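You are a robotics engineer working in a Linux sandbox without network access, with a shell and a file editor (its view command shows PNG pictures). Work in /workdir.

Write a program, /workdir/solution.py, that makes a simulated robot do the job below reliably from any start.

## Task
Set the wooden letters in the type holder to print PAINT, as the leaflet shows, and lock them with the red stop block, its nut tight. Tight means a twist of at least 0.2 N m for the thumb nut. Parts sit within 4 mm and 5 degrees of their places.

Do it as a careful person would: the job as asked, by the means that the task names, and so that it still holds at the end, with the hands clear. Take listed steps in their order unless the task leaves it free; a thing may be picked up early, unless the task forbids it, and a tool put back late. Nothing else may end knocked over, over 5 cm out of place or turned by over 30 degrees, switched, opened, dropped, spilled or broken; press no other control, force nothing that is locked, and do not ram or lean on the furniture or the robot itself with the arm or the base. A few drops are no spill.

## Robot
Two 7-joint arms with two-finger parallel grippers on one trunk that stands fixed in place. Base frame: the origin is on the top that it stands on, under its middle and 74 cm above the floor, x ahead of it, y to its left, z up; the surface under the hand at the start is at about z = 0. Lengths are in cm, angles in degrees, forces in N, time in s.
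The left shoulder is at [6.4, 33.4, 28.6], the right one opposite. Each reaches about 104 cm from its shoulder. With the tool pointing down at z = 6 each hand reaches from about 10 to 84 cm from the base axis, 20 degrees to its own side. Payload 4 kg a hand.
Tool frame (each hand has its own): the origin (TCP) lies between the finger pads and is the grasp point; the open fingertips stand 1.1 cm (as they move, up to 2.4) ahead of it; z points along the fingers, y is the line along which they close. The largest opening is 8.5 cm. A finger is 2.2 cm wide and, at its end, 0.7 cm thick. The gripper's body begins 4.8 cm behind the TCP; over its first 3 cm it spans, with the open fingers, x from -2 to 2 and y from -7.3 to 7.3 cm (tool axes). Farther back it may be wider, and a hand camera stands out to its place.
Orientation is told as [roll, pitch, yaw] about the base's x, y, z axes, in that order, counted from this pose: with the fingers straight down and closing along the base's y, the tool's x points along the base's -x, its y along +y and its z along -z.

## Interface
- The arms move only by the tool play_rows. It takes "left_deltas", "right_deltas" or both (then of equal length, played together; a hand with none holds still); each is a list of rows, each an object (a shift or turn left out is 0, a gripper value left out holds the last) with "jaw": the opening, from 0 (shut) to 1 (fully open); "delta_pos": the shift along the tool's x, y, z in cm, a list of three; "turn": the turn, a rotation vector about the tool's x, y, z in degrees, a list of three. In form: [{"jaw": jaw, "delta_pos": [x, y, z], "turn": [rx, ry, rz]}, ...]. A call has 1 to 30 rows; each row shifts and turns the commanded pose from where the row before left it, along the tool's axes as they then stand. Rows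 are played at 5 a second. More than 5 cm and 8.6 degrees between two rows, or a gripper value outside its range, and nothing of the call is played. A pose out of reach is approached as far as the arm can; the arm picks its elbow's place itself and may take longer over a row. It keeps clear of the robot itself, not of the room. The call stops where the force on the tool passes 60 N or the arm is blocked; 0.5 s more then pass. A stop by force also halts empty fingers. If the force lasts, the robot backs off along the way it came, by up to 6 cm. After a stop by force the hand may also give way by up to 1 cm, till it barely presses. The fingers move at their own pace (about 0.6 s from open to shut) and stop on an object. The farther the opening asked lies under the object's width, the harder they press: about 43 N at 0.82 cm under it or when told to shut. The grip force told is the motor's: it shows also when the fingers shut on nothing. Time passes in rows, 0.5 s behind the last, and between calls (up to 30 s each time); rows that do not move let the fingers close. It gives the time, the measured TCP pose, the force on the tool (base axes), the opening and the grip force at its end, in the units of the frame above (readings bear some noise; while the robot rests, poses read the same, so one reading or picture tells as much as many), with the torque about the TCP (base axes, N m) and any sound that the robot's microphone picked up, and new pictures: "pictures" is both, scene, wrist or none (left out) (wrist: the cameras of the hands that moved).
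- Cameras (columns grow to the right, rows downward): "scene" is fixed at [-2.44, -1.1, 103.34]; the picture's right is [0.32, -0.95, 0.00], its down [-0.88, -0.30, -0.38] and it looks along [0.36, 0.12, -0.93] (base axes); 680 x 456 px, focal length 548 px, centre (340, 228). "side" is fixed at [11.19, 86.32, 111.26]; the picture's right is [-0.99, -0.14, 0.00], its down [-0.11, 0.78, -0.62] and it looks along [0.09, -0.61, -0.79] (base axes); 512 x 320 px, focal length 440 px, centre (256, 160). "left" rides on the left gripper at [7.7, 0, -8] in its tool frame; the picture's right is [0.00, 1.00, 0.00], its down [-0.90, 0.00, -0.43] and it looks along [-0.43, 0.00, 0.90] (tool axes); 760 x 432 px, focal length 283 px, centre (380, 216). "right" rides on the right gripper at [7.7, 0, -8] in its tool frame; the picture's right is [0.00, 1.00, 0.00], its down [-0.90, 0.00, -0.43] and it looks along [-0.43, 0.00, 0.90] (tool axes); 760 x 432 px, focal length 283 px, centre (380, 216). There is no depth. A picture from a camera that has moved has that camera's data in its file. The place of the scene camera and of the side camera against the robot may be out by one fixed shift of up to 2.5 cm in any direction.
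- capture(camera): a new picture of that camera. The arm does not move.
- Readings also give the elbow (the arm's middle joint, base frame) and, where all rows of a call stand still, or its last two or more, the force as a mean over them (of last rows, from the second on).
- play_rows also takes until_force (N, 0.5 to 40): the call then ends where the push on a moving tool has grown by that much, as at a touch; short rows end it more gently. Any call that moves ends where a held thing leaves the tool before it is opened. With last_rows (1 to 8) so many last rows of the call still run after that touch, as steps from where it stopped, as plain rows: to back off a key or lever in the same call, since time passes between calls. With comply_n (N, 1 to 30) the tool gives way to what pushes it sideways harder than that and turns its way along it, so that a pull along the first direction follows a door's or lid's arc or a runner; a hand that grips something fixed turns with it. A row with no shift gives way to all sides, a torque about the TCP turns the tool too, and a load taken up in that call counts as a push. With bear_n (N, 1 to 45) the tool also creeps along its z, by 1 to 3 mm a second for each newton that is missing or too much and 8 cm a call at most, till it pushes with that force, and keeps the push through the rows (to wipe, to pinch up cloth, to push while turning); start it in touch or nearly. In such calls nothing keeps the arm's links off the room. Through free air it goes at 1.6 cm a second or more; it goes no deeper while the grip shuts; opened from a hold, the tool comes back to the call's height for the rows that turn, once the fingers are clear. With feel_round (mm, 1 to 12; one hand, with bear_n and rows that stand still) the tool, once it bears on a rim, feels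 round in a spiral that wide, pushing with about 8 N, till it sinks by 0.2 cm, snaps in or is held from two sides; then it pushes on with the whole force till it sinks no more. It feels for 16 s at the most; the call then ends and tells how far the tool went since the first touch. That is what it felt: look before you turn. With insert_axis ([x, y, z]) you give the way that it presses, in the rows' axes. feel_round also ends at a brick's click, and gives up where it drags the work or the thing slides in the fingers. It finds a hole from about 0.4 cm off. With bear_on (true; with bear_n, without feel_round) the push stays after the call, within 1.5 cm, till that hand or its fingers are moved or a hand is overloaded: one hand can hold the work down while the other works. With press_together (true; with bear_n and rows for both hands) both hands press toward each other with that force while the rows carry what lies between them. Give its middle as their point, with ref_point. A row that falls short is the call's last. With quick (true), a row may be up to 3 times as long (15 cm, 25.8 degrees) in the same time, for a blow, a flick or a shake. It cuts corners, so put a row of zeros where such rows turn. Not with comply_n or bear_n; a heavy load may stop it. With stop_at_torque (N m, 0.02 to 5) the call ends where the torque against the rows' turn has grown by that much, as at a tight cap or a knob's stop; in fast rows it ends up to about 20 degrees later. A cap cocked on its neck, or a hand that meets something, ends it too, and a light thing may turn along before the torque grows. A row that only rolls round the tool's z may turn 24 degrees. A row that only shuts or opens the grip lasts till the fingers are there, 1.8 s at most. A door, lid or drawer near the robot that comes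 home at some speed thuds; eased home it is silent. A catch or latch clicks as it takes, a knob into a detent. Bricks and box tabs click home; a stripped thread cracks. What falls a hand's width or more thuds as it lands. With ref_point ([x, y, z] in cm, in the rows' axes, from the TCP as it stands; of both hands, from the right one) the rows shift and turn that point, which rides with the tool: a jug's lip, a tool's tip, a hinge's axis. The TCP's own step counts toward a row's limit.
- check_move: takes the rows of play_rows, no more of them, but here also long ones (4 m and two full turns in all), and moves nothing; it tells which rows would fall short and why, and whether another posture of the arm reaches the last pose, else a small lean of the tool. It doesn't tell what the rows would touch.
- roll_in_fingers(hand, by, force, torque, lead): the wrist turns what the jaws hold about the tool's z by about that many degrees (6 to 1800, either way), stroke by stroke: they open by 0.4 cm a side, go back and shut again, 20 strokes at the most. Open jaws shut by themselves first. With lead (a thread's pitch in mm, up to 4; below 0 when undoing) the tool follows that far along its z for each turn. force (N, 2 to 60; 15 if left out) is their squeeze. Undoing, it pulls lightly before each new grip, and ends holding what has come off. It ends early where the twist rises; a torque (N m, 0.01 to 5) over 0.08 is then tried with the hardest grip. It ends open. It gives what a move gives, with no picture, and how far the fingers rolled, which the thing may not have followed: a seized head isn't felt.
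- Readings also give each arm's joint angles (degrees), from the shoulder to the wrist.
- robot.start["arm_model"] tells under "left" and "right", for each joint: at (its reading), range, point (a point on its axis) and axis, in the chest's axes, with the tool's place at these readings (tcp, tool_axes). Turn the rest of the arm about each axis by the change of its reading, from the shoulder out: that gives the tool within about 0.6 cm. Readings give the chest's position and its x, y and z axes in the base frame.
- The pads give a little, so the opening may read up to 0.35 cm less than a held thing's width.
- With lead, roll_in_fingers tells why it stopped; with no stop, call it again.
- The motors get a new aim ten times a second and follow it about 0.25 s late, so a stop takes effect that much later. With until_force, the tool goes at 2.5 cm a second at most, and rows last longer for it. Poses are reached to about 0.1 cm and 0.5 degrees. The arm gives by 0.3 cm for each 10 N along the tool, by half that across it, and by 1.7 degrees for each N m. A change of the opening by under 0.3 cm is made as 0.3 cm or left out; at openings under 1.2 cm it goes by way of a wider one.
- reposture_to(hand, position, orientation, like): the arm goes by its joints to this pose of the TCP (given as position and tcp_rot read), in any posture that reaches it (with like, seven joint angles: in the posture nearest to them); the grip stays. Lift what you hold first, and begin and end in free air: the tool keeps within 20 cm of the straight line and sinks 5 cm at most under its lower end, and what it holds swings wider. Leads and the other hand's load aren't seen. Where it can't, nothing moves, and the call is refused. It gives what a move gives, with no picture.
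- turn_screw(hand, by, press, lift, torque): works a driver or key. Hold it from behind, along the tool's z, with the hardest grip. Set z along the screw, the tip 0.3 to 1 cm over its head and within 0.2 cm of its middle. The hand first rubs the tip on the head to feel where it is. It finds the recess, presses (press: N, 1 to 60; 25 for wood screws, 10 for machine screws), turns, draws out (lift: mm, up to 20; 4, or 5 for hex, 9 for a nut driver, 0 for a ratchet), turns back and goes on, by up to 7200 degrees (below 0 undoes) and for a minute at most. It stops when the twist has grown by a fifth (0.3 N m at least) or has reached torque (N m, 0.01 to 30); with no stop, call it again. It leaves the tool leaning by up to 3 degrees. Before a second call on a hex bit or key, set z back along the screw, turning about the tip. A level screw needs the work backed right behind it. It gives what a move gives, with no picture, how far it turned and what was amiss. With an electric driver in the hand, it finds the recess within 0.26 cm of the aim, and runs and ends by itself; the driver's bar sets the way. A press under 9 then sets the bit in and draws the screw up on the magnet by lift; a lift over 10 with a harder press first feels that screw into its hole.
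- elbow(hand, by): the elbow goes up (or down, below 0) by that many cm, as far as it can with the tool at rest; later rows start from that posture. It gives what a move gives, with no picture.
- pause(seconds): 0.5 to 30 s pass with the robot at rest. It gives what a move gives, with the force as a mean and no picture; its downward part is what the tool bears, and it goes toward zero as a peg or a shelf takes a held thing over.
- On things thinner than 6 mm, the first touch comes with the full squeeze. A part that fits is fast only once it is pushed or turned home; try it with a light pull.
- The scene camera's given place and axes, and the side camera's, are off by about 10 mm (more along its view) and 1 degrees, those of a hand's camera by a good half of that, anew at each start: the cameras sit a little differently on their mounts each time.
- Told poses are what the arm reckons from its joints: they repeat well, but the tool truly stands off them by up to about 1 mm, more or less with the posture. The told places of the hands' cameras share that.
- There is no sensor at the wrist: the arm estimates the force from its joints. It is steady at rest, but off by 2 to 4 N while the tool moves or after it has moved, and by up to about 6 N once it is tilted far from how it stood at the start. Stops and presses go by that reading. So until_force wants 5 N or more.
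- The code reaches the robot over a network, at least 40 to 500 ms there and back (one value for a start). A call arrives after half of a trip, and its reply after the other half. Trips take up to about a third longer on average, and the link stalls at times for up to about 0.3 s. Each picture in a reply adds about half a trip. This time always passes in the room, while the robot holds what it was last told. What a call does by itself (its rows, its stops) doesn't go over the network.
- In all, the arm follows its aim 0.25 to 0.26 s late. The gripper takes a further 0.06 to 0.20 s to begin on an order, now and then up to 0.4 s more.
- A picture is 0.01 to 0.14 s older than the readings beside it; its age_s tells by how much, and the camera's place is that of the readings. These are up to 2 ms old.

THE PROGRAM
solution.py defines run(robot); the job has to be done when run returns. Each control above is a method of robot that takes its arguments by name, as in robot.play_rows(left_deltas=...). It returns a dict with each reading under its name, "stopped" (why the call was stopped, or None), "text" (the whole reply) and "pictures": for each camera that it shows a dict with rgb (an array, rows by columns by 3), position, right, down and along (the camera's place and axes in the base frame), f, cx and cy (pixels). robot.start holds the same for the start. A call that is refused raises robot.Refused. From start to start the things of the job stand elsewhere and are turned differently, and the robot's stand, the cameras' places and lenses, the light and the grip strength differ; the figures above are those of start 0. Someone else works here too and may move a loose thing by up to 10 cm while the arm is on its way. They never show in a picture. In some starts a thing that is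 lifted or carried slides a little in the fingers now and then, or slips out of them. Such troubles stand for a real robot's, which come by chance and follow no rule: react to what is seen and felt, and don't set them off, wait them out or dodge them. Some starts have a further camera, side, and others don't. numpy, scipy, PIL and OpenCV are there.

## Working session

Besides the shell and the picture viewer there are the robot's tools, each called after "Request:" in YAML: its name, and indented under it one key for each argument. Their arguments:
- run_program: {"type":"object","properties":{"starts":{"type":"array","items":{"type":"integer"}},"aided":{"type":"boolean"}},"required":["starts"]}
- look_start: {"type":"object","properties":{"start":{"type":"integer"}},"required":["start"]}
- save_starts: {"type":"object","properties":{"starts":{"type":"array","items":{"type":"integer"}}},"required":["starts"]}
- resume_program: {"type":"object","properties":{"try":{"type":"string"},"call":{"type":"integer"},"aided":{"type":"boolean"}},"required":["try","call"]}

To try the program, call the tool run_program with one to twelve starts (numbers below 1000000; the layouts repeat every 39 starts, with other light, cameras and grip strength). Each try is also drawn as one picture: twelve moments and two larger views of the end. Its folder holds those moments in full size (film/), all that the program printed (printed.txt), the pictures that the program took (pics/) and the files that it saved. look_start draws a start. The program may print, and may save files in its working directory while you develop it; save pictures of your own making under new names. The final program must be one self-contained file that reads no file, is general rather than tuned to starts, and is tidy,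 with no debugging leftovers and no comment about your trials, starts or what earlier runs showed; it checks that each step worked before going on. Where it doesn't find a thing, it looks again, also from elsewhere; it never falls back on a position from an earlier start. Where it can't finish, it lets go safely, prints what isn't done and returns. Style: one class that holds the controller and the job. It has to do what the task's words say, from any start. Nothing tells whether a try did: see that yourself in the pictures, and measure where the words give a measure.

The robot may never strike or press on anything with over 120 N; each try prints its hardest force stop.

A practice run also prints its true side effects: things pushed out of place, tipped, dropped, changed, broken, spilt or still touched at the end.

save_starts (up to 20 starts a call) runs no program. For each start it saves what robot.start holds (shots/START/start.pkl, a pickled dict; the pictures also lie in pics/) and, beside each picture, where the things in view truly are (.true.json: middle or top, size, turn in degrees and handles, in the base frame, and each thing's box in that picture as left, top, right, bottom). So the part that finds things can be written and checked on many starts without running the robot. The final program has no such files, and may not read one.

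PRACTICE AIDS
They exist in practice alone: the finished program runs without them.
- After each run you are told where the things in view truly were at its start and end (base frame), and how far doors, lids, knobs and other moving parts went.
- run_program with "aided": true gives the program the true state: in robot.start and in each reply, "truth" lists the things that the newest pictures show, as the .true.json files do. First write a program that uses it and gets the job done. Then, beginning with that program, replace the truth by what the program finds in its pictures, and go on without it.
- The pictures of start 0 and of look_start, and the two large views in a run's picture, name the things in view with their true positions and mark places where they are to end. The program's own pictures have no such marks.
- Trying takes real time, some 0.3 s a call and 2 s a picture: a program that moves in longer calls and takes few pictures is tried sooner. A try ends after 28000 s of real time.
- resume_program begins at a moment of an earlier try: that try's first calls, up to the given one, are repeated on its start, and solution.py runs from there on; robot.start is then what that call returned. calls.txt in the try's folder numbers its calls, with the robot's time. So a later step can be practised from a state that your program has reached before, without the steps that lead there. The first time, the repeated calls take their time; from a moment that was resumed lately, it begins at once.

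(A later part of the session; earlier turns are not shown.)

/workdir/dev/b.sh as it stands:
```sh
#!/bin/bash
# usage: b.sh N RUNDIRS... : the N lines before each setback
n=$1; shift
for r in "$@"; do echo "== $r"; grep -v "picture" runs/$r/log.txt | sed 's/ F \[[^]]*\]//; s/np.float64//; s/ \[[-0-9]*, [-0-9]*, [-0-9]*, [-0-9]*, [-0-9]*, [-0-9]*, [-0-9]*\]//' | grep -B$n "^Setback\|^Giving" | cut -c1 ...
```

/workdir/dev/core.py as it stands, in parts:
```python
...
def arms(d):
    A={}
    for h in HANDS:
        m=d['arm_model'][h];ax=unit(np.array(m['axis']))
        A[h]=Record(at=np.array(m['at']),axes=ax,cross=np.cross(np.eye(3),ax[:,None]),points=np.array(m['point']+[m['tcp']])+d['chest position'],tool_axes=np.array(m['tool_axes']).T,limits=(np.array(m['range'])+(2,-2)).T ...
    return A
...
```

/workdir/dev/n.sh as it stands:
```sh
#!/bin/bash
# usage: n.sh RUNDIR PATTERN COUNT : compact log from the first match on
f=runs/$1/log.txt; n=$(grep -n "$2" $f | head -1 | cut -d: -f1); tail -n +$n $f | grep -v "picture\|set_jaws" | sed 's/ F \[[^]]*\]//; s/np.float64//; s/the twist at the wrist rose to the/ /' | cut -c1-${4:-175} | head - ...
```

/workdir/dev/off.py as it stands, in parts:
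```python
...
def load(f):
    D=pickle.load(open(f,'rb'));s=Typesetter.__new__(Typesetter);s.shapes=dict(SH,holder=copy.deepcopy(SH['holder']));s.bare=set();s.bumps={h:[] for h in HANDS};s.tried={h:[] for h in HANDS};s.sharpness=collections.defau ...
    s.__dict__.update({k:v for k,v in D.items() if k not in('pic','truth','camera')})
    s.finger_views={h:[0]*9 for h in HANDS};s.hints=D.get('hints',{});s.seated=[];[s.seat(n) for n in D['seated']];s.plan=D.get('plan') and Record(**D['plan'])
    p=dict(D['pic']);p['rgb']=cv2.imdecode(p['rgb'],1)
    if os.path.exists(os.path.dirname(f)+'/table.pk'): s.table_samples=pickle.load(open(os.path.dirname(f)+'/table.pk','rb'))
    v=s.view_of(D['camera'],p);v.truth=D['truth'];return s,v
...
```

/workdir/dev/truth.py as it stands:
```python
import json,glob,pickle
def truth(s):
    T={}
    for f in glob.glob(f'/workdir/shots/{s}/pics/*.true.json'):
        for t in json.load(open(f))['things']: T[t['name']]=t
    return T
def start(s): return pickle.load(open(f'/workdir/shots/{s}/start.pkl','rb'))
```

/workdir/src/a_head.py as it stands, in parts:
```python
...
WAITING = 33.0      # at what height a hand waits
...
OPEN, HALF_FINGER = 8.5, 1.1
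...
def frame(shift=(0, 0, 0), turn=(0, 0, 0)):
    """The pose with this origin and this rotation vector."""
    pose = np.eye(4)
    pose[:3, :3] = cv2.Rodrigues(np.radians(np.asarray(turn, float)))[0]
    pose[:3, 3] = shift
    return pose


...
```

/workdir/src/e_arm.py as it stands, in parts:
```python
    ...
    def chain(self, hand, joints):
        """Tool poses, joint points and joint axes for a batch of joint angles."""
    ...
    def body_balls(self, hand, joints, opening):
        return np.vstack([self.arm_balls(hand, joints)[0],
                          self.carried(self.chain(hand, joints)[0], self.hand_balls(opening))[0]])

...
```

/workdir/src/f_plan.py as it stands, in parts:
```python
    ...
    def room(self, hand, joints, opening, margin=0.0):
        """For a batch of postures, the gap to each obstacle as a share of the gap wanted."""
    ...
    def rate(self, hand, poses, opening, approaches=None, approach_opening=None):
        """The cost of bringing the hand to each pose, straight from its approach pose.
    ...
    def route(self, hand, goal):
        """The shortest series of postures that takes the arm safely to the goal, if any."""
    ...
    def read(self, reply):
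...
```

Request:
run_program:
  starts: [50,51,52,53,54,55]
  aided: true

```text
start 50: the program ran to its end; ended at 655 s after 213 calls; force stops 0; side effects: none; picture: runs/024_start50/film.png
truly, at the start (base frame, cm): type holder middle [30.6, 5.0, 1.7], turned -99.0 degrees; letter t block middle [8.8, 43.1, 1.2], turned -17.0 degrees; letter n block middle [28.0, 42.8, 1.8], turned -91.0 degrees; letter i block middle [17.5, 10.5, 1.2], turned 54.0 degrees; letter a block middle [38.2, 25.4, 1.8], turned -114.0 degrees; letter p block middle [45.1, 41.7, 1.2], turned -37.0 degrees; stop block middle [20.8, -17.7, 1.2], turned 73.0 degrees; thumb nut middle [14.9, 0.5, 0.7], turned -142.0 degrees; poster type leaflet middle [54.3, 1.7, 13.3], turned -88.0 degrees; letter e block middle [34.4, 33.1, 1.8], turned -93.0 degrees; letter board middle [30.0, 31.5, 0.3], turned -90.0 degrees; letter l block middle [25.5, 28.9, 1.8], turned -92.0 degrees; stop block board middle [29.3, -22.4, 0.3], turned -81.0 degrees
truly, at the end (base frame, cm): type holder middle [30.5, 5.0, 1.7], turned -99.0 degrees; letter t block middle [32.0, 14.1, 2.1], turned -99.0 degrees; letter n block middle [31.4, 10.6, 2.1], turned -99.0 degrees; letter i block middle [31.0, 8.1, 2.1], turned 81.0 degrees; letter a block middle [30.6, 5.4, 2.1], turned -99.0 degrees; letter p block middle [30.0, 1.8, 2.1], turned -99.0 degrees; stop block middle [29.3, -2.7, 1.8], turned -99.0 degrees; thumb nut middle [29.1, -3.7, 3.4], turned -102.0 degrees; letter e block middle [34.4, 33.1, 1.8], turned -93.0 degrees; letter board middle [30.0, 31.5, 0.3], turned -90.0 degrees; purple painting shirt middle [32.0, 74.1, 0.6], its own corners (two of the hem,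 then the upper outer ends) [[15.3, 51.0, 0.8], [48.6, 51.0, 0.3], [57.1, 85.5, 0.3], [6.8, 85.5, 0.8]], the middle of its top edge [32.0, 94.4, 0.6], 100% lying open; pink rag middle [20.9, -69.7, 1.8], its own corners [[20.6, -73.3, 0.1], [25.3, -61.7, 0.3], [23.6, -64.4, 2.5], [14.4, -80.8, 0.1]], 29% lying open; letter l block middle [25.5, 28.9, 1.8], turned -92.0 degrees; orange painting shirt middle [28.0, 74.1, 0.2], its own corners (two of the hem, then the upper outer ends) [[11.3, 51.0, 0.2], [44.6, 51.0, 0.2], [53.2, 85.6, 0.2], [2.7, 85.6, 0.3]], the middle of its top edge [28.0, 94.4, 0.2], 100% lying open; stop block board middle [29.3, -22.4, 0.3], turned -81.0 degrees
T is no longer where it was | PAINT is set and locked. cpu 132 MB 224

start 51: the program ran to its end; ended at 549 s after 163 calls; force stops 0; side effects: none; picture: runs/024_start51/film.png
truly, at the start (base frame, cm): type holder middle [25.4, -9.1, 1.7], turned -92.0 degrees; letter t block middle [13.7, 9.5, 1.5], turned -119.0 degrees; letter n block middle [2.5, 13.0, 1.2], turned 40.0 degrees; letter i block middle [20.9, 6.4, 1.2], turned -101.0 degrees; letter a block middle [34.7, -15.9, 1.2], turned 129.0 degrees; letter p block middle [27.7, 11.5, 1.8], turned -40.0 degrees; stop block middle [41.7, -41.9, 0.9], turned 4.0 degrees; thumb nut middle [12.6, -19.1, 0.7], turned -1.0 degrees; poster type leaflet middle [49.9, -7.6, 13.3], turned -89.0 degrees; stop block board middle [26.7, -33.3, 0.3], turned -97.0 degrees; letter e block middle [29.4, 23.1, 1.8], turned -93.0 degrees
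truly, at the end (base frame, cm): type holder middle [25.5, -9.1, 1.7], turned -91.0 degrees; letter t block middle [25.7, 0.2, 2.1], turned -91.0 degrees; letter n block middle [25.6, -3.4, 2.1], turned 89.0 degrees; letter i block middle [25.5, -6.0, 2.1], turned -91.0 degrees; letter a block middle [25.5, -8.7, 2.1], turned -91.0 degrees; letter p block middle [25.4, -12.3, 2.1], turned -91.0 degrees; stop block middle [25.3, -16.9, 1.8], turned -91.0 degrees; thumb nut middle [25.3, -17.9, 3.4], turned 64.0 degrees; poster type leaflet middle [49.9, -7.6, 13.3], turned -89.0 degrees; stop block board middle [26.7, -33.3, 0.3], turned -97.0 degrees
PAINT is set and locked. cpu 80 MB 221

start 52: the program ran to its end; ended at 151 s after 63 calls; force stops 0; side effects: none; picture: runs/024_start52/film.png
truly, at the start (base frame, cm): type holder middle [23.7, 2.5, 1.7], turned -68.0 degrees; letter t block middle [39.5, 30.4, 1.2], turned 76.0 degrees; letter n block middle [17.6, 39.9, 1.8], turned 23.0 degrees; letter i block middle [8.9, 19.0, 1.2], turned -123.0 degrees; letter a block middle [20.4, 18.7, 1.6], turned 96.0 degrees; letter p block middle [32.7, 20.2, 1.8], turned 167.0 degrees; stop block middle [34.6, -25.9, 0.9], turned 107.0 degrees; thumb nut middle [34.9, -34.1, 0.7], turned -117.0 degrees; poster type leaflet middle [49.8, 2.8, 13.3], turned -90.0 degrees; letter e block middle [28.8, 33.0, 1.8], turned -92.0 degrees; letter board middle [24.4, 31.3, 0.3], turned -89.0 degrees; stop block board middle [22.6, -20.8, 0.3], turned -98.0 degrees; letter l block middle [20.0, 28.6, 1.8], turned -91.0 degrees
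truly, at the end (base frame, cm): type holder middle [23.7, 2.5, 1.7], turned -68.0 degrees; letter t block middle [20.2, 11.1, 2.1], turned -68.0 degrees; letter n block middle [17.6, 39.9, 1.8], turned 23.0 degrees; letter i block middle [8.9, 19.0, 1.2], turned -123.0 degrees; letter a block middle [20.4, 18.7, 1.6], turned 96.0 degrees; letter p block middle [32.7, 20.2, 1.8], turned 167.0 degrees; stop block middle [34.6, -25.9, 0.9], turned 107.0 degrees; thumb nut middle [34.9, -34.1, 0.7], turned -117.0 degrees; letter l block middle [20.0, 28.6, 1.8], turned -91.0 degrees; letter e block middle [28.8, 33.0, 1.8], turned -92.0 degrees; letter board middle [24.4, 31.3, 0.3], turned -89.0 degrees; poster type leaflet middle [49.8, 2.8, 13.3], turned -90.0 degrees; orange painting shirt middle [23.0, 74.1, 0.2], its own corners (two of the hem, then the upper outer ends) [[6.3, 51.0, 0.2], [39.6, 51.0, 0.2], [48.2, 85.6, 0.2], [-2.3, 85.6, 0.3]], the middle of its top edge [23.0, 94.4, 0.2], 100% lying open; purple painting shirt middle [27.0, 74.1, 0.6], its own corners (two of the hem, then the upper outer ends) [[10.3, 51.0, 0.8], [43.6, 51.0, 0.3], [52.1, 85.5, 0.3], [1.8, 85.5, 0.8]], the middle of its top edge [27.0, 94.4, 0.6], 100% lying open
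ing moved | Setback: it found no way there; nothing moved | Setback: it found no way there; nothing moved | Setback: it found no way there; nothing moved | Setback: it found no way there; nothing moved | Setback: it found no way there; nothing moved | Setback: it found no way there; nothing moved | Setback: it found no way there; nothing moved | Setback: it found no way there; nothing moved | Setback: it found no way there; nothing moved | Setback: it found no way there; nothing moved | Setback: it found no way there; nothing moved | Not done: N, I, A, P, stop, nut not in place, the type isn't cpu 65 MB 214

start 53: the program ran to its end; ended at 557 s after 192 calls; force stops 0; side effects: none; picture: runs/024_start53/film.png
truly, at the start (base frame, cm): type holder middle [33.2, 4.9, 1.7], turned -95.0 degrees; letter t block middle [54.3, 36.1, 1.2], turned 138.0 degrees; letter n block middle [18.0, 31.0, 1.2], turned 24.0 degrees; letter i block middle [27.6, 35.3, 1.8], turned 86.0 degrees; letter a block middle [21.6, 13.5, 1.2], turned -21.0 degrees; letter p block middle [44.3, -1.4, 1.2], turned 72.0 degrees; stop block middle [41.2, -37.3, 0.9], turned 116.0 degrees; thumb nut middle [25.1, -16.5, 0.7], turned -101.0 degrees; letter e block middle [39.1, 34.3, 1.8], turned -92.0 degrees; stop block board middle [35.7, -23.9, 0.3], turned -95.0 degrees; letter board middle [34.7, 32.7, 0.3], turned -89.0 degrees; poster type leaflet middle [59.3, 2.3, 13.3], turned -89.0 degrees; letter l block middle [30.2, 30.0, 1.8], turned -91.0 degrees
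truly, at the end (base frame, cm): type holder middle [33.2, 4.8, 1.7], turned -95.0 degrees; letter t block middle [34.0, 14.1, 2.1], turned -95.0 degrees; letter n block middle [33.7, 10.6, 2.1], turned 85.0 degrees; letter i block middle [33.4, 8.0, 2.1], turned 85.0 degrees; letter a block middle [33.2, 5.2, 2.1], turned -95.0 degrees; letter p block middle [32.9, 1.6, 2.1], turned -95.0 degrees; stop block middle [32.5, -2.9, 1.8], turned -95.0 degrees; thumb nut middle [32.4, -3.9, 3.4], turned -38.0 degrees; letter e block middle [39.1, 34.3, 1.8], turned -92.0 degrees; letter board middle [34.7, 32.7, 0.3], turned -89.0 degrees; pink rag middle [25.9, -69.7, 1.8], its own corners [[25.6, -73.3, 0.1], [30.3, -61.7, 0.3], [28.6, -64.4, 2.5], [19.4, -80.8, 0.1]], 29% lying open; letter l block middle [30.2, 30.0, 1.8], turned -91.0 degrees; purple painting shirt middle [37.0, 74.1, 0.6], its own corners (two of the hem, then the upper outer ends) [[20.3, 51.0, 0.8], [53.6, 51.0, 0.3], [62.1, 85.5, 0.3], [11.8, 85.5, 0.8]], the middle of its top edge [37.0, 94.4, 0.6], 100% lying open; orange painting shirt middle [33.0, 74.1, 0.2], its own corners (two of the hem, then the upper outer ends) [[16.3, 51.0, 0.2], [49.6, 51.0, 0.2], [58.2, 85.6, 0.2], [7.7, 85.6, 0.3]], the middle of its top edge [33.0, 94.4, 0.2], 100% lying open; stop block board middle [35.7, -23.9, 0.3], turned -95.0 degrees
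N isn't properly in the fingers | P is no longer where it was | PAINT is set and locked. cpu 89 MB 215

start 54: the program ran to its end; ended at 683 s after 239 calls; force stops 0; side effects: none; picture: runs/024_start54/film.png
truly, at the start (base frame, cm): type holder middle [35.0, -16.5, 1.7], turned -90.0 degrees; letter t block middle [41.8, 5.3, 1.8], turned -45.0 degrees; letter n block middle [16.4, 23.8, 1.2], turned 52.0 degrees; letter i block middle [34.1, 18.6, 1.8], turned -17.0 degrees; letter a block middle [23.2, -19.5, 1.2], turned -122.0 degrees; letter p block middle [23.6, -9.0, 1.2], turned -146.0 degrees; stop block middle [44.3, -10.4, 0.9], turned 156.0 degrees; thumb nut middle [46.0, -31.6, 0.7], turned -98.0 degrees; letter e block middle [39.6, 13.4, 1.8], turned -89.0 degrees; poster type leaflet middle [60.6, -19.0, 13.3], turned -89.0 degrees; letter board middle [35.3, 11.5, 0.3], turned -86.0 degrees; letter l block middle [31.0, 8.6, 1.8], turned -88.0 degrees; stop block board middle [34.6, -43.0, 0.3], turned -93.0 degrees
truly, at the end (base frame, cm): type holder middle [35.0, -16.5, 1.7], turned -90.0 degrees; letter t block middle [35.0, -7.2, 2.1], turned -90.0 degrees; letter n block middle [35.0, -10.8, 2.1], turned 90.0 degrees; letter i block middle [35.0, -13.4, 2.1], turned -90.0 degrees; letter a block middle [35.0, -16.1, 2.1], turned -90.0 degrees; letter p block middle [35.0, -19.7, 2.1], turned -90.0 degrees; stop block middle [35.0, -24.3, 1.8], turned -90.0 degrees; thumb nut middle [35.0, -25.3, 3.4], turned -170.0 degrees; stop block board middle [34.6, -43.0, 0.3], turned -93.0 degrees; orange painting shirt middle [33.0, 54.1, 0.2], its own corners (two of the hem, then the upper outer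 ends) [[16.3, 31.0, 0.2], [49.7, 31.0, 0.2], [58.2, 65.6, 0.2], [7.8, 65.6, 0.3]], the middle of its top edge [33.0, 74.4, 0.2], 100% lying open; purple painting shirt middle [37.0, 54.1, 0.6], its own corners (two of the hem, then the upper outer ends) [[20.3, 31.0, 0.8], [53.6, 31.0, 0.3], [62.2, 65.5, 0.3], [11.8, 65.5, 0.8]], the middle of its top edge [37.0, 74.4, 0.6], 100% lying open
Setback: stopped (right hand): the held thing left the tool; | nut isn't properly in the fingers | PAINT is set and locked. cpu 134 MB 216

start 55: the program ran to its end; ended at 1050 s after 286 calls; force stops 0; side effects: none; picture: runs/024_start55/film.png
truly, at the start (base frame, cm): type holder middle [31.7, -1.1, 1.7], turned -87.0 degrees; letter t block middle [38.7, 21.8, 1.8], turned -142.0 degrees; letter n block middle [23.2, 42.7, 1.2], turned -179.0 degrees; letter i block middle [36.7, 33.9, 1.8], turned -19.0 degrees; letter a block middle [21.8, 9.7, 1.2], turned 118.0 degrees; letter p block middle [16.6, 23.8, 1.2], turned -87.0 degrees; stop block middle [33.9, -17.9, 1.3], turned -7.0 degrees; thumb nut middle [26.9, -21.6, 1.3], turned 9.0 degrees; poster type leaflet middle [55.1, -4.4, 13.3], turned -94.0 degrees; stop block board middle [30.5, -27.5, 0.3], turned -83.0 degrees; letter e block middle [34.4, 28.1, 1.8], turned -93.0 degrees; letter board middle [30.0, 26.5, 0.3], turned -90.0 degrees; letter l block middle [25.5, 23.9, 1.8], turned -92.0 degrees
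truly, at the end (base frame, cm): type holder middle [31.7, -1.2, 1.7], turned -88.0 degrees; letter t block middle [31.3, 8.1, 2.1], turned -88.0 degrees; letter n block middle [31.5, 4.6, 2.1], turned 92.0 degrees; letter i block middle [31.6, 2.0, 2.1], turned -88.0 degrees; letter a block middle [31.6, -0.8, 2.1], turned -88.0 degrees; letter p block middle [31.8, -4.4, 2.1], turned -88.0 degrees; stop block middle [32.0, -9.0, 1.8], turned -88.0 degrees; thumb nut middle [32.0, -10.0, 3.4], turned 37.0 degrees; purple painting shirt middle [32.0, 69.1, 0.6], its own corners (two of the hem, then the upper outer ends) [[15.3, 46.0, 0.8], [48.6, 46.0, 0.3], [57.1, 80.5, 0.3], [6.8, 80.5, 0.8]], the middle of its top edge [32.0, 89.4, 0.6], 100% lying open; orange painting shirt middle [28.0, 69.1, 0.2], its own corners (two of the hem, then the upper outer ends) [[11.3, 46.0, 0.2], [44.6, 46.0, 0.2], [53.2, 80.6, 0.2], [2.7, 80.6, 0.3]], the middle of its top edge [28.0, 89.4, 0.2], 100% lying open; letter e block middle [34.4, 28.1, 1.8], turned -93.0 degrees; stop block board middle [30.5, -27.6, 0.3], turned -83.0 degrees; letter board middle [30.0, 26.5, 0.3], turned -90.0 degrees; pink rag middle [20.9, -74.7, 1.8], its own corners [[20.6, -78.3, 0.1], [25.3, -66.7, 0.3], [23.6, -69.4, 2.5], [14.4, -85.8, 0.1]], 29% lying open; letter l block middle [25.5, 23.9, 1.8], turned -92.0 degrees
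Setback: stopped (left hand): the held thing left the tool;  | A is no longer where it was | stop isn't properly in the fingers | nut didn't come tight | PAINT is set and locked. cpu 207 MB 237
```

```bash
cd /workdir; head -75 runs/024_start52/log.txt | sed 's/ F \[[^]]*\]//' | cut -c1-170; echo; W=170 dev/b.sh 28 024_start55 | tail -29;  dev/n.sh 024_start55 "didn't come tight" 22
```

```text
  spot None 4.0 s leaflet: holder:3.0 stop:3.6 N:3.8/t5 A:3.7 E:4.2/t6 T:4.3 I:3.3 L:3.7 nut:4.3 missed ['P']
  spot None 2.9 s leaflet: stop:0.1 P:0.3 T:0.2 nut:0.1 missed ['holder', 'N', 'I', 'A', 'E', 'L']
  spot None 3.5 s leaflet: P:0.1 E:0.0 T:0.1 missed ['holder', 'N', 'I', 'A', 'stop', 'nut', 'L']
  spot None 3.3 s leaflet: stop:0.9 T:1.1 A:0.9 nut:0.8 missed ['holder', 'N', 'I', 'P', 'E', 'L']
#1 survey/rise/glide l 15.4 [43.37, 32.83, 33.06] [0.0, -0.1, 0.1] w 8.52  
#2 survey/picture left
  spot None 3.2 s leaflet: T:0.1 E:0.0 P:0.1 missed ['holder', 'N', 'I', 'A', 'stop', 'nut', 'L']
#3 survey/rise/glide r 20.2 [45.44, -6.68, 33.02] [0.1, -0.1, 0.1] w 8.52  
#4 survey/picture right
  spot None 3.6 s leaflet: stop:0.1 T:0.1 P:0.3 nut:0.1 missed ['holder', 'N', 'I', 'A', 'E', 'L']
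#5 look_at/travel/swing r 26.4 [29.59, 0.54, 19.58] [-0.8, 25.4, -0.3] w 8.52 [37, 34, -9, 88, -13, 78, 140] 
#6 find/look_at/picture right
  spot holder 2.4 s holder:0.1 stop:0.1 P:0.1 A:0.1/t12 E:0.3 T:0.1 L:0.3 I:0.1 nut:0.0 missed ['N', 'leaflet']
#7 choose_rest/travel/swing r 33.5 [43.99, -24.43, 26.31] [-11.7, 3.7, -104.8] w 8.52 [3, 20, -4, 91, -6, 78, 70] 
#8 choose_rest/travel/swing r 37.8 [37.16, -50.94, 32.97] [0.1, -0.2, 150.1] w 8.52 [-25, 7, 6, 95, -1, 78, 1] 
#9 survey/picture scene
  spot None 4.4 s leaflet: holder:3.0 stop:3.6 N:3.8 A:3.7 E:4.2/t5 I:3.3 T:4.3 L:3.7 nut:4.3 missed ['P']
#10 look_at/travel/swing r 46.6 [40.38, -22.29, 30.87] [-7.1, 12.0, -148.8] w 8.52 [-6, 2, -14, 106, -12, 64, 29] 
#11 look_at/travel/swing r 49.3 [23.63, -1.07, 29.61] [-0.8, 25.6, -90.4] w 8.52 [28, -4, -16, 118, -26, 50, 59] 
#12 survey/look_at/picture right
  spot None 2.3 s leaflet: holder:0.2 stop:0.8 A:0.1/t12 L:0.1 P:0.1 I:0.2 T:0.3 missed ['N', 'nut', 'E']
  plan T 8.5 s ('right', 620, np.float64(4.8), [32.0, 10.0, 0.0])
#13 approach/travel/swing r 63.5 [38.6, 26.98, 11.29] [0.2, 20.9, -104.9] w 8.52 [57, 48, -4, 75, -5, 38, 19] 
#14 approach/picture right
  spot T 4.1 s P:0.2 E:0.2 L:0.3 T:0.1 missed ['holder', 'N', 'I', 'A', 'stop', 'nut', 'leaflet']
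  plan T 8.2 s ('right', 470, np.float64(4.8), [32.0, 10.0, 0.0])
#15 straddle/set_jaws r 77.3 [38.63, 26.97, 11.28] [0.2, 21.0, -104.9] w 5.71  
#16 straddle/glide r 78.7 [38.92, 28.84, 5.77] [1.1, 21.6, -103.6] w 5.71  
#17 straddle/picture right
  close T 0.94 [39.42 30.3   0.  ] 0.0 [-0.01  0.07 -0.12] [ 1.2 -0.4 -0.2]
#18 straddle/glide r 79.8 [39.24, 29.26, 4.63] [-0.1, 21.9, -104.0] w 5.71  
#19 straddle/glide r 82.2 [39.35, 29.94, 2.67] [0.2, 22.2, -104.3] w 5.71  
#20 take/set_jaws r 83.9 [39.35, 29.93, 2.69] [0.2, 22.2, -104.3] w 4.8  
#21 take/rise/glide r 85.2 [39.28, 29.97, 8.18] [0.2, 22.1, -104.3] w 4.8  
#22 carry/travel/swing r 88.2 [32.04, 9.65, 7.16] [-0.2, 22.3, -90.2] w 4.8 [36, 38, -20, 113, -10, 14, 50] 
#23 put_down/glide r 92.6 [31.95, 9.62, 2.69] [-0.2, 22.2, -90.2] w 4.8  
#24 put_down/release/set_jaws r 93.5 [31.95, 9.62, 2.68] [-0.2, 22.2, -90.2] w 5.69  
#25 put_down/release/glide r 95.2 [31.93, 6.92, 9.2] [-0.1, 22.3, -90.2] w 5.69  
  plan T 0.5 s ('right', 558, np.float64(4.8), False)
#26 approach/travel/swing r 98.4 [31.99, 10.06, 12.18] [0.0, 0.0, -90.1] w 5.69 [58, 37, -2, 90, 1, 53, 30] 
#27 approach/set_jaws r 99.6 [31.98, 10.06, 12.16] [0.0, 0.0, -90.1] w 8.52  
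#28 approach/picture right
  spot T 2.8 s leaflet: holder:0.2 A:0.1/t11 T:0.1 missed ['N', 'I', 'P', 'stop', 'nut', 'L', 'E']
  plan T 0.4 s ('right', 412, np.float64(4.8), False)
#29 straddle/set_jaws r 104.2 [31.98, 10.06, 12.16] [0.0, 0.0, -90.1] w 5.71  
#30 straddle/glide r 105.6 [31.82, 9.99, 6.46] [0.4, 0.2, -90.1] w 5.71  
#31 straddle/picture right
  close T 0.88 [31.93 10.05  0.  ] 0.0 [-0.03  0.03 -0.04] [ 0.7  0.2 -0.2]
#32 straddle/glide r 106.8 [32.02, 10.15, 5.36] [0.4, 0.2, -90.1] w 5.71  
#33 straddle/glide r 109.2 [31.86, 10.04, 3.17] [-0.1, -0.1, -90.1] w 5.71  
#34 take/set_jaws r 110.8 [31.9, 10.07, 3.18] [0.0, -0.1, -90.1] w 4.8  
#35 take/rise/glide r 112.2 [31.89, 10.06, 8.66] [0.0, -0.1, -90.1] w 4.8  
#36 carry/travel/swing r 121.8 [20.29, 10.45, 8.46] [-0.1, 0.1, 111.9] w 4.8 [73, 36, 2, 102, -1, 42, -139] 
#37 lower/aim/picture right
  held T 0.9 [-0.03 -0.01 -0.02] [-0.  -3.1 -0. ]
  holder 0.87 [0.   0.12 0.04] [ 0.1  0.  -0.3]
#38 insert/lower/glide r 124.1 [20.37, 10.62, 5.66] [0.0, 3.1, 111.4] w 4.8  
#39 lower/aim/picture right
  held T 0.9 [ 0.02  0.01 -0.03] [-0.  -0.1  0. ]
  holder 0.87 [ 0.   -0.02  0.01] [-0. -0. -0.]
#40 insert/glide r 126.0 [20.48, 10.68, 5.37] [0.0, 3.1, 111.5] w 4.8  
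#41 insert/glide r 128.6 [20.42, 10.67, 4.17] [0.0, 3.0, 111.5] w 4.8  
#42 insert/glide r 131.4 [20.15, 11.34, 4.15] [-0.1, 3.6, 111.6] w 4.8  
#43 insert/release/set_jaws r 132.8 [20.15, 11.32, 4.15] [-0.1, 3.5, 111.6] w 5.69  
#44 insert/release/glide r 134.4 [19.86, 11.85, 11.01] [-0.1, 3.4, 111.6] w 5.69  
#45 inspect/picture right
  holder 0.96 [-0.11  0.   -0.01] [ 0. -0.  0.]
  sits T 0.96 [ 0.01 -0.02 -0.  ] [-0.   0.2 -0.2]
#46 ['look_at', 'travel', 'swing'] reposture_to REFUSED it found no way there; nothing moved
#47 travel/swing/swing r 139.0 [20.29, 20.47, 12.84] [-6.3, -0.7, 164.6] w 5.69 [75, 38, 1, 86, -2, 49, -89] 
#48 travel/swing/swing r 142.6 [20.71, 28.56, 15.7] [-12.5, 9.7, -143.7] w 5.69 [74, 41, -2, 78, -4, 46, -35] 
#49 ['travel', 'swing', 'swing'] reposture_to REFUSED it found no way there; nothing moved
#50 swing/swing/swing r 144.4 [20.86, 31.11, 16.85] [-11.1, 15.5, -126.6] w 5.69 [73, 42, -3, 75, -4, 45, -18] 
#51 swing/swing/swing r 146.1 [21.06, 33.59, 18.24] [-7.4, 21.1, -109.2] w 5.69 [73, 42, -3, 72, -6, 44, 1] 
#52 ['swing', 'swing', 'swing'] reposture_to REFUSED it found no way there; nothing moved

  spot nut 1.8 s holder:0.1 nut:0.1 missed ['leaflet']
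  plan nut 1.6 s ('left', 298, (2.6), False)
#243 straddle/set_jaws l 601.7 [27.11, -21.75, 12.01] [1.0, -2.6, 163.4] w 3.51  
#244 straddle/glide l 603.2 [26.97, -21.6, 6.46] [0.0, -1.7, 163.5] w 3.51  
  close nut 0.91 [ 26.92 -21.55   0.62] 0.0 [-0.03  0.11  0.23] [ 1.6  0.1 -0. ]
#246 straddle/glide l 604.7 [26.89, -21.68, 5.75] [-0.5, -0.2, 163.6] w 3.51  
#247 straddle/glide l 607.2 [26.89, -21.59, 3.52] [0.0, 0.2, 163.5] w 3.51  
#248 take/set_jaws l 609.0 [26.93, -21.61, 3.48] [0.1, 0.2, 163.5] w 2.6  
#249 take/rise/glide l 610.6 [26.89, -21.52, 8.99] [0.1, 0.2, 163.5] w 2.6  
#250 carry/travel/swing l 612.5 [32.12, -9.8, 10.62] [-0.1, 0.1, -177.7] w 2.6 
  held nut 0.92 [ 0.01 -0.    0.08] [ 0.   0.2 -0. ]
  holder 0.86 [ 0.04 -0.03  0.07] [-0.3 -0.1 -0.1]
#252 start_nut/lower/glide l 615.6 [32.02, -9.94, 7.17] [-0.2, 0.1, -177.3] w 2.6  
  held nut 0.85 [-0.01 -0.    0.01] [ 0.   0.1 -0. ]
  holder 0.86 [-0.06 -0.01 -0.05] [0.2 0.  0. ]
#254 start_nut/glide l 618.3 [32.08, -9.9, 6.6] [-0.2, 0.1, -177.3] w 2.6  
#255 start_nut/glide l 621.0 [32.04, -9.92, 6.17] [0.3, -0.1, -177.8] w 2.6  stopped in row 10 (left hand): touch
  holder 0.86 [-0.01 -0.01 -0.01] [ 0.1 -0.1 -0. ]
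  sits nut 0.86 [0.05 0.01 0.6 ] [ 0. -0.  0.]
#257 tighten l 686.6 [32.07, -9.92, 5.89] [-0.4, 0.0, -88.0] w 3.88 fingers rolled: 990.0 | strokes: 6
  holder 0.91 [ 0.14 -0.03  0.04] [-0.2  0.1 -0.1]
  sits nut 0.81 [-0.   -0.    0.33] [0.  0.1 0.1]
#259 tighten/glide l 688.4 [32.05, -9.92, 5.87] [0.0, -0.2, -88.0] w 3.88  
#260 tighten l 760.0 [32.01, -9.93, 5.67] [-0.1, -1.0, -78.3] w 3.88 fingers rolled: 890.0 | strokes: 6
  holder 0.95 [ 0.01 -0.03 -0.  ] [ 0.   0.1 -0.1]
  sits nut 0.79 [-0.   -0.    0.08] [-0.   0.1 -0. ]
#262 tighten/glide l 761.8 [32.03, -9.96, 5.67] [-0.3, 0.4, -78.3] w 3.88  
#263 tighten l 800.9 [32.07, -9.93, 5.61] [0.2, -0.2, 26.5] w 3.88 fingers rolled: 230.0 | strokes: 4 | stopped: it turns too hard, or the strokes slip, at about 0.28 N m
Setback: the nut didn't come tight
Setback: the nut didn't come tight
#264 recover/release/glide l 802.6 [32.03, -9.93, 12.64] [0.1, -0.2, 26.5] w 3.88  
  plan nut 2.1 s ('left', 476, (2.6), False)
#265 approach/travel/swing l 807.8 [32.01, -9.92, 14.68] [-0.1, 0.1, 92.3] w 3.88 [57, 35, -2, 89, 1, 56, 28] 
  spot nut 2.6 s leaflet: holder:0.0 nut:0.2 missed ['L', 'E']
  plan nut 2.0 s ('left', 314, (2.6), False)
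#269 straddle/glide l 817.4 [32.03, -10.17, 9.13] [-0.4, -1.0, 92.3] w 3.51  
  close nut 0.89 [ 32.07 -10.04   2.86] 0.0 [-0.05 -0.01 -0.16] [-0.3 -1.  -0. ]
#271 straddle/glide l 818.9 [31.94, -10.13, 7.93] [0.0, 0.0, 92.3] w 3.51  
#272 straddle/glide l 821.4 [32.07, -9.99, 5.77] [0.0, 0.0, 92.3] w 3.51  
#273 tighten l 893.1 [32.0, -9.93, 5.93] [-0.1, -0.5, -76.7] w 3.88 [28, 56, -54, 93, 52, 59, 157] fingers rolled: 890.0 | strokes: 6
  holder 0.95 [-0.08 -0.1  -0.01] [-0.1 -0.  -0.2]
  sits nut 0.85 [-0.   -0.01  0.01] [0.  0.1 0. ]
#275 tighten/glide l 895.1 [31.99, -10.06, 5.59] [-0.2, 0.1, -76.7] w 3.88  
#276 tighten l 960.2 [32.0, -9.91, 5.77] [0.2, 0.1, -75.7] w 3.92 [28, 57, -56, 92, 53, 60, 155] fingers rolled: 720.0 | strokes: 5
  holder 0.95 [0.02 0.02 0.02] [-0.  -0.   0.1]
  sits nut 0.79 [-0.   -0.    0.01] [0.  0.1 0. ]
#278 tighten/glide l 962.1 [32.07, -10.03, 5.63] [-0.5, 0.1, -75.7] w 3.92  
#279 tighten l 1026.3 [31.93, -9.96, 5.68] [-0.7, 0.4, -5.5] w 3.96 [34, 51, -41, 93, 40, 51, 95] fingers rolled: 439.0 | strokes: 7
  holder 0.8 [ 0.05 -0.05  0.07] [0.2 0.2 0.1]
  sits nut 0.83 [0.   0.   0.02] [-0.1  0.   0. ]
#281 tighten/glide l 1028.4 [32.0, -10.03, 5.7] [0.0, 0.1, -5.5] w 3.96  
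```

```bash
cd /workdir && cat runs/*/log.txt | grep " tighten " | sed 's/.*fingers rolled/rolled/' | grep stopped | sed 's/.*stopped://' | sort | uniq -c; tail -12 runs/024_start55/log.txt | cut -c1-250; cat > tmp/t.py <<'E'
exec(open('dev/off.py').read())
s,v=load('runs/024_start52/v009_scene.pkl')
print(s.rest,s.joints,s.things['leaflet'])
hand='left';shoulder=s.arms[hand].points[0]
bearings=np.arange(-30,91,15)
poses=[frame((*shoulder[:2],WAITING),(0,0,b))@frame((36,0,0),(180,0,0)) for b in bearings]
c,p=s.rate(hand,poses,OPEN);print(c);print(p)
print(list(s.things))
print(s.room(hand,s.joints[hand][None],8.5,1.0))
for q in p[[2,4,6]]:
    print(s.route(hand,q));way=np.linspace(s.joints[hand],q,15);print(s.room(hand,way,8.5,1.).min(0))
E
python tmp/t.py
```

```text
      1  it turns too hard, or the strokes slip, at about 0.28 N m
      1  the arm has no room for the strokes
      5  the grip shut on nothing
     48  the twist at the wrist rose to the torque asked for
#280 tighten/inspect/picture left
  holder 0.8 [ 0.05 -0.05  0.07] [0.2 0.2 0.1]
  sits nut 0.83 [0.   0.   0.02] [-0.1  0.   0. ]
#281 tighten/glide l 1028.4 [32.0, -10.03, 5.7] [0.0, 0.1, -5.5] F [-1.1, -2.4, -0.7] w 3.96  
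#282 tighten l 1040.1 [32.04, -9.99, 5.67] [-0.1, 0.1, -10.8] F [-0.2, -0.8, 0.5] w 3.84 [34, 51, -42, 92, 41, 53, 99] fingers rolled: 2.0 | strokes: 2 | stopped: the twist at the wrist rose to the torque asked for
#283 tighten/release/glide l 1041.8 [32.07, -9.96, 12.7] [-0.1, 0.1, -10.8] F [0.0, -1.0, -1.2] w 3.84  
#284 inspect/picture left
  holder 0.81 [-0.03 -0.02 -0.01] [-0.  -0.1 -0.2]
  sits nut 0.9 [0.   0.03 0.  ] [ 0. -0. -0.]
#285 travel/swing l 1046.5 [48.39, 24.3, 22.24] [0.7, -8.1, 98.7] F [-1.5, -2.1, -1.6] w 3.84 [1, 26, -23, 92, 18, 70, 52] 
#286 travel/swing l 1050.0 [37.2, 51.02, 33.06] [-0.1, 0.0, -149.9] F [-2.1, -2.0, 2.6] w 3.84 [-27, 7, 4, 94, 0, 78, 1] 
PAINT is set and locked.
{'left': array([121.1, -36.8,  81.6,  94.1,  36.4,  91.7, 139.6]), 'right': array([-30.41,   7.13,  -0.22,  94.59,   0.03,  78.29,   0.16])} {'left': array([121.1, -36.8,  81.6,  94.1,  36.4,  91.7, 139.6]), 'right': array([-25.2,   7.1,   5.6,  94.7,  -0.7,  78.5,   1. ])} [[-0.    0.5  -0.87 40.17]
 [-1.    0.    0.    2.71]
 [ 0.    0.87  0.5   0.54]
 [ 0.    0.    0.    1.  ]]
[443.28 444.73 444.72 442.72 452.28 429.71 426.59 435.39 449.74]
[[ 29.61   7.13  -0.22  94.59   0.03  78.28   0.19]
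 [ 14.61   7.13  -0.22  94.59   0.03  78.28   0.19]
 [ -0.39   7.13  -0.22  94.59   0.03  78.28   0.19]
 [-15.39   7.13  -0.22  94.59   0.03  78.28   0.19]
 [-30.39   7.13  -0.22  94.59   0.03  78.28   0.19]
 [-14.76   7.33  35.15  95.53  -4.3   78.49   5.59]
 [-29.76   7.33  35.15  95.53  -4.3   78.49   5.59]
 [-44.76   7.33  35.15  95.53  -4.3   78.49   5.59]
 [-59.76   7.33  35.15  95.53  -4.3   78.49   5.59]]
['leaflet', 'stop', 'P', 'T', 'nut', 'E', 'holder', 'A', 'L', 'I']
[[16.31  7.89 26.74 16.55 15.75 29.29 16.48 19.51 19.45 19.22 19.22 22.68 17.69 16.32 17.88  4.11  0.71  4.38 16.27 21.99]]
None
[16.31  7.89 26.46 16.45 15.73 28.49 16.32 19.43 19.11 19.13 19.11 22.51 17.69 16.32 17.8   4.11 -1.22  4.36  9.55 17.26]
None
[16.31  7.89 26.74 16.55 15.75 28.93 16.48 19.51 19.32 19.22 19.22 22.68 17.69 16.32 17.86  4.11 -1.08  4.37  9.25 17.45]
None
[16.31  7.89 26.74 16.55 15.75 28.93 16.48 19.51 19.32 19.22 19.22 22.68 17.69 16.32 17.87  4.11 -0.94  4.37  9.34 17.51]
```

```bash
cd /workdir && sed -n 76,90p runs/024_start52/log.txt | cut -c1-150; grep -l REFUSED runs/02*/log.txt | while read f; do echo $f $(grep -c REFUSED $f); done; cat > tmp/t.py <<'E'
exec(open('dev/off.py').read())
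s,v=load('runs/024_start52/v045_right.pkl')
print(s.chain('left',s.rest['left'])[1])
Q=np.array([[74, 41, -2, 78, -4, 46, -35],[73, 42, -3, 75, -4, 45, -18],[73, 42, -3, 72, -6, 44, 1],[72.5, 43, -3, 69, -7, 43, 19]],float)
print(s.room('right',Q,5.7)[:,-3:])
B=s.body_balls('left',s.rest['left'],8.5)
for q in Q:
    A=s.body_balls('right',q,5.7);D=cdist(A[:,:3],B[:,:3])-A[:,3:]-B[:,3];i,j=np.unravel_index(D.argmin(),D.shape);print(D.min(),i,A[i],j,B[j])
for n in (13,):
    S=start(n);print(S['left_joint angles'],S['right_joint angles'])
E
python tmp/t.py; grep -m1 "#1 " runs/024_start52/log.txt; cat dev/truth.py | head -20
```

```text
Setback: it found no way there; nothing moved
#53 ['look_at', 'travel', 'swing'] reposture_to REFUSED it found no way there; nothing moved
Setback: it found no way there; nothing moved
#54 ['look_at', 'travel', 'swing'] reposture_to REFUSED it found no way there; nothing moved
Setback: it found no way there; nothing moved
#55 ['look_at', 'travel', 'swing'] reposture_to REFUSED it found no way there; nothing moved
Setback: it found no way there; nothing moved
#56 ['look_at', 'travel', 'swing'] reposture_to REFUSED it found no way there; nothing moved
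Setback: it found no way there; nothing moved
#57 ['look_at', 'travel', 'swing'] reposture_to REFUSED it found no way there; nothing moved
Setback: it found no way there; nothing moved
#58 ['look_at', 'travel', 'swing'] reposture_to REFUSED it found no way there; nothing moved
Setback: it found no way there; nothing moved
#59 ['look_at', 'travel', 'swing'] reposture_to REFUSED it found no way there; nothing moved
Setback: it found no way there; nothing moved
runs/024_start52/log.txt 14
[[[ 5.99 33.02 15.75]
  [ 6.45 32.74 28.58]
  [13.5  43.21 45.44]
  [19.66 53.62 62.66]
  [35.22 39.77 63.66]
  [43.29 32.92 63.97]
  [43.29 32.9  47.23]]]
[[7.11 8.42 2.84]
 [7.11 8.57 2.71]
 [7.11 8.57 0.74]
 [7.1  8.63 1.78]]
2.2431556964780484 85 [16.34 30.79 24.59  1.6 ] 7 [ 6.45 32.74 28.58  7.  ]
1.5722650771216689 85 [16.01 31.63 25.29  1.6 ] 7 [ 6.45 32.74 28.58  7.  ]
0.43117238608707353 85 [15.33 32.31 27.02  1.6 ] 7 [ 6.45 32.74 28.58  7.  ]
1.0305845429895388 85 [16.   32.68 27.36  1.6 ] 7 [ 6.45 32.74 28.58  7.  ]
[29.6, 23.3, 64.9, 98.5, -22.1, 72.4, -139.6] [43.3, 19.2, -2.4, 80.7, 0.8, 80.1, 134.3]
#1 survey/rise/glide l 15.4 [43.37, 32.83, 33.06] [0.0, -0.1, 0.1] F [0.1, 0.3, -0.4] w 8.52  
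import json,glob,pickle
def truth(s):
    T={}
    for f in glob.glob(f'/workdir/shots/{s}/pics/*.true.json'):
        for t in json.load(open(f))['things']: T[t['name']]=t
    return T
def start(s): return pickle.load(open(f'/workdir/shots/{s}/start.pkl','rb'))
```

Request:
save_starts:
  starts: [52,1000,1001,1002,1003,1004,1005,1006,1007,1008,1009,1010,1011,1012,1013,1014,1015,1016,1017,1018]

```text
shots/52: start.pkl, pics/000_scene.true.json, pics/000_right.true.json, pics/000_left.true.json, pics/000_side.true.json
shots/1000: start.pkl, pics/000_scene.true.json, pics/000_right.true.json, pics/000_left.true.json, pics/000_side.true.json
shots/1001: start.pkl, pics/000_scene.true.json, pics/000_right.true.json, pics/000_left.true.json, pics/000_side.true.json
shots/1002: start.pkl, pics/000_scene.true.json, pics/000_right.true.json, pics/000_left.true.json, pics/000_side.true.json
shots/1003: start.pkl, pics/000_scene.true.json, pics/000_right.true.json, pics/000_left.true.json, pics/000_side.true.json
shots/1004: start.pkl, pics/000_scene.true.json, pics/000_right.true.json, pics/000_left.true.json, pics/000_side.true.json
shots/1005: start.pkl, pics/000_scene.true.json, pics/000_right.true.json, pics/000_left.true.json, pics/000_side.true.json
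shots/1006: start.pkl, pics/000_scene.true.json, pics/000_right.true.json, pics/000_left.true.json, pics/000_side.true.json
shots/1007: start.pkl, pics/000_scene.true.json, pics/000_right.true.json, pics/000_left.true.json, pics/000_side.true.json
shots/1008: start.pkl, pics/000_scene.true.json, pics/000_right.true.json, pics/000_left.true.json, pics/000_side.true.json
shots/1009: start.pkl, pics/000_scene.true.json, pics/000_right.true.json, pics/000_left.true.json, pics/000_side.true.json
shots/1010: start.pkl, pics/000_scene.true.json, pics/000_right.true.json, pics/000_left.true.json, pics/000_side.true.json
shots/1011: start.pkl, pics/000_scene.true.json, pics/000_right.true.json, pics/000_left.true.json, pics/000_side.true.json
shots/1012: start.pkl, pics/000_scene.true.json, pics/000_right.true.json, pics/000_left.true.json, pics/000_side.true.json
shots/1013: start.pkl, pics/000_scene.true.json, pics/000_right.true.json, pics/000_left.true.json, pics/000_side.true.json
shots/1014: start.pkl, pics/000_scene.true.json, pics/000_right.true.json, pics/000_left.true.json, pics/000_side.true.json
shots/1015: start.pkl, pics/000_scene.true.json, pics/000_right.true.json, pics/000_left.true.json, pics/000_side.true.json
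shots/1016: start.pkl, pics/000_scene.true.json, pics/000_right.true.json, pics/000_left.true.json, pics/000_side.true.json
shots/1017: start.pkl, pics/000_scene.true.json, pics/000_right.true.json, pics/000_left.true.json, pics/000_side.true.json
shots/1018: start.pkl, pics/000_scene.true.json, pics/000_right.true.json, pics/000_left.true.json, pics/000_side.true.json
```

```bash
cd /workdir && cat > tmp/t.py <<'E'
exec(open('dev/off.py').read())
for n in [52]+list(range(1000,1012)):
    for m in (n%39,n):
        S=start(m);T=truth(m)
        print(m,np.int32(S['left_position']),np.int32(S['left_joint angles']),np.int32(S['right_position']),np.int32(S['right_joint angles']),[T[k]['centre'][:2] for k in('type holder','letter t block','thumb nut') if k in T])
E
python tmp/t.py
```

```text
13 [44 44 26] [  29   23   64   98  -22   72 -139] [37 -1 31] [ 43  19  -2  80   0  80 134] [[23.7, 2.5], [39.5, 30.4], [34.9, -34.1]]
52 [43 32 32] [121 -37  81  94  36  91 139] [45 -6 28] [ 18  26 -23  80  10  75 137] [[23.7, 2.5], [39.5, 30.4], [34.9, -34.1]]
25 [41 19 28] [ -8  15 -37  97   9  70 149] [ 42 -17  33] [-11  17 -46  87  12  80 144] [[36.7, -5.4], [44.2, 37.3], [43.4, -27.8]]
1000 [43 14 29] [  0  19 -36  88  11  76 142] [ 43 -15  33] [ -6  19 -44  83  13  82 142] [[36.7, -5.4], [44.2, 37.3], [43.4, -27.8]]
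26 [41 20 31] [ -7  12 -33  93   6  76 152] [ 44 -13  32] [  6  19 -30  82   9  81 143] [[31.2, -8.4], [3.9, 22.9], [40.0, -32.0]]
1001 [51 28 26] [-32  39 -71  83  37  83 141] [ 49 -22  26] [-21  31 -57  87  27  76 141] [[31.2, -8.4], [3.9, 22.9], [40.0, -32.0]]
27 [44 10 28] [  9  23 -30  84  11  75 139] [ 46 -27  34] [-38  34 -82  82  34  91 138] [[28.1, -4.9], [18.2, 11.5], [18.9, -21.5]]
1002 [43 14 27] [ -5  23 -45  91  17  72 136] [ 49 -23  32] [-26  31 -67  80  29  86 141] [[28.1, -4.9], [18.2, 11.5], [18.9, -21.5]]
28 [41 20 34] [  1  10 -22  89   3  81 156] [ 43 -14  33] [ -1  19 -40  81  12  83 141] [[24.7, -1.9], [33.9, 5.5], [34.5, -14.3]]
1003 [53 31 25] [-35  41 -68  83  38  80 146] [ 44 -13  30] [  1  20 -36  85  12  78 141] [[24.7, -1.9], [33.9, 5.6], [34.5, -14.3]]
29 [37  0 25] [ 44  22  -1  89   0  68 134] [ 46 -43  29] [  24   20   55   92  -17   76 -146] [[35.4, -14.8], [42.4, 6.4], [43.1, -26.5]]
1004 [53  8 31] [ 15  34 -25  60  13  87 143] [ 43 -41  27] [  43   27   84  100  -27   78 -134] [[35.4, -14.8], [42.4, 6.4], [43.1, -26.5]]
30 [59  0 24] [ 26  49 -12  43   9  87 144] [ 55 -39  24] [  22   35   52   81  -28   76 -149] [[35.0, -16.5], [18.9, 2.2], [51.0, -47.3]]
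1005 [45  7 32] [ 19  23 -20  75   7  82 140] [ 39 -36  31] [-128  -40  -72   98  -38   95 -122] [[35.0, -16.5], [18.9, 2.2], [51.0, -47.3]]
31 [43 15 26] [ -6  23 -44  93  17  70 137] [ 41 -18  33] [-16  16 -49  88  12  81 146] [[33.2, -5.5], [41.8, 2.2], [17.0, -14.0]]
1006 [42 17 26] [ -4  17 -35  97  11  68 146] [ 43 -15  34] [ -6  19 -44  82  13  83 141] [[33.1, -5.5], [41.8, 2.2], [17.0, -14.0]]
32 [43 15 26] [ -2  20 -37  94  13  69 141] [ 50 -20  28] [-16  30 -52  82  24  78 143] [[33.9, -6.2], [44.8, 23.2], [32.4, -26.9]]
1007 [43 14 34] [  8  16 -23  81   6  83 147] [ 49 -21  30] [-21  32 -62  80  28  83 140] [[33.9, -6.2], [44.8, 23.2], [32.4, -26.9]]
33 [43 13 27] [  0  22 -38  91  14  71 139] [ 43 -15  33] [ -4  19 -42  83  12  82 141] [[25.0, -1.5], [14.8, 10.3], [35.9, -19.0]]
1008 [42 17 25] [ -1  18 -32  97  10  66 146] [ 42 -17  30] [-17  20 -55  91  16  77 140] [[25.0, -1.5], [14.8, 10.3], [35.9, -19.0]]
34 [43 32 28] [-53  36 -88  98  36  82 139] [ 44 -12  33] [  4  19 -33  79  10  83 141] [[36.6, -5.4], [44.6, 5.6], [29.2, -18.8]]
1009 [48 32 24] [-40  34 -66  92  32  74 149] [ 44 -11  28] [  6  22 -33  85  12  75 139] [[36.6, -5.4], [44.6, 5.6], [29.2, -18.8]]
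35 [45 30 34] [-44  27 -76  85  26  88 149] [ 43 -14  34] [ -1  18 -39  80  11  84 142] [[36.9, 1.8], [20.1, 18.6], [18.9, -2.2]]
1010 [39 22 31] [-39  20 -75  95  20  79 140] [ 43 -16  27] [ -5  20 -41  93  14  71 141] [[36.9, 1.8], [20.1, 18.6], [18.9, -2.2]]
36 [48 25 32] [-26  26 -58  82  22  83 148] [ 49 -22  31] [-25  32 -66  80  30  85 140] [[33.1, -6.6], [27.4, 27.9], [44.6, -14.7]]
1011 [41 18 32] [ -2  13 -30  90   6  78 151] [ 42 -18  32] [-13  16 -47  88  12  80 145] [[33.1, -6.6], [27.4, 27.9], [44.6, -14.7]]
```

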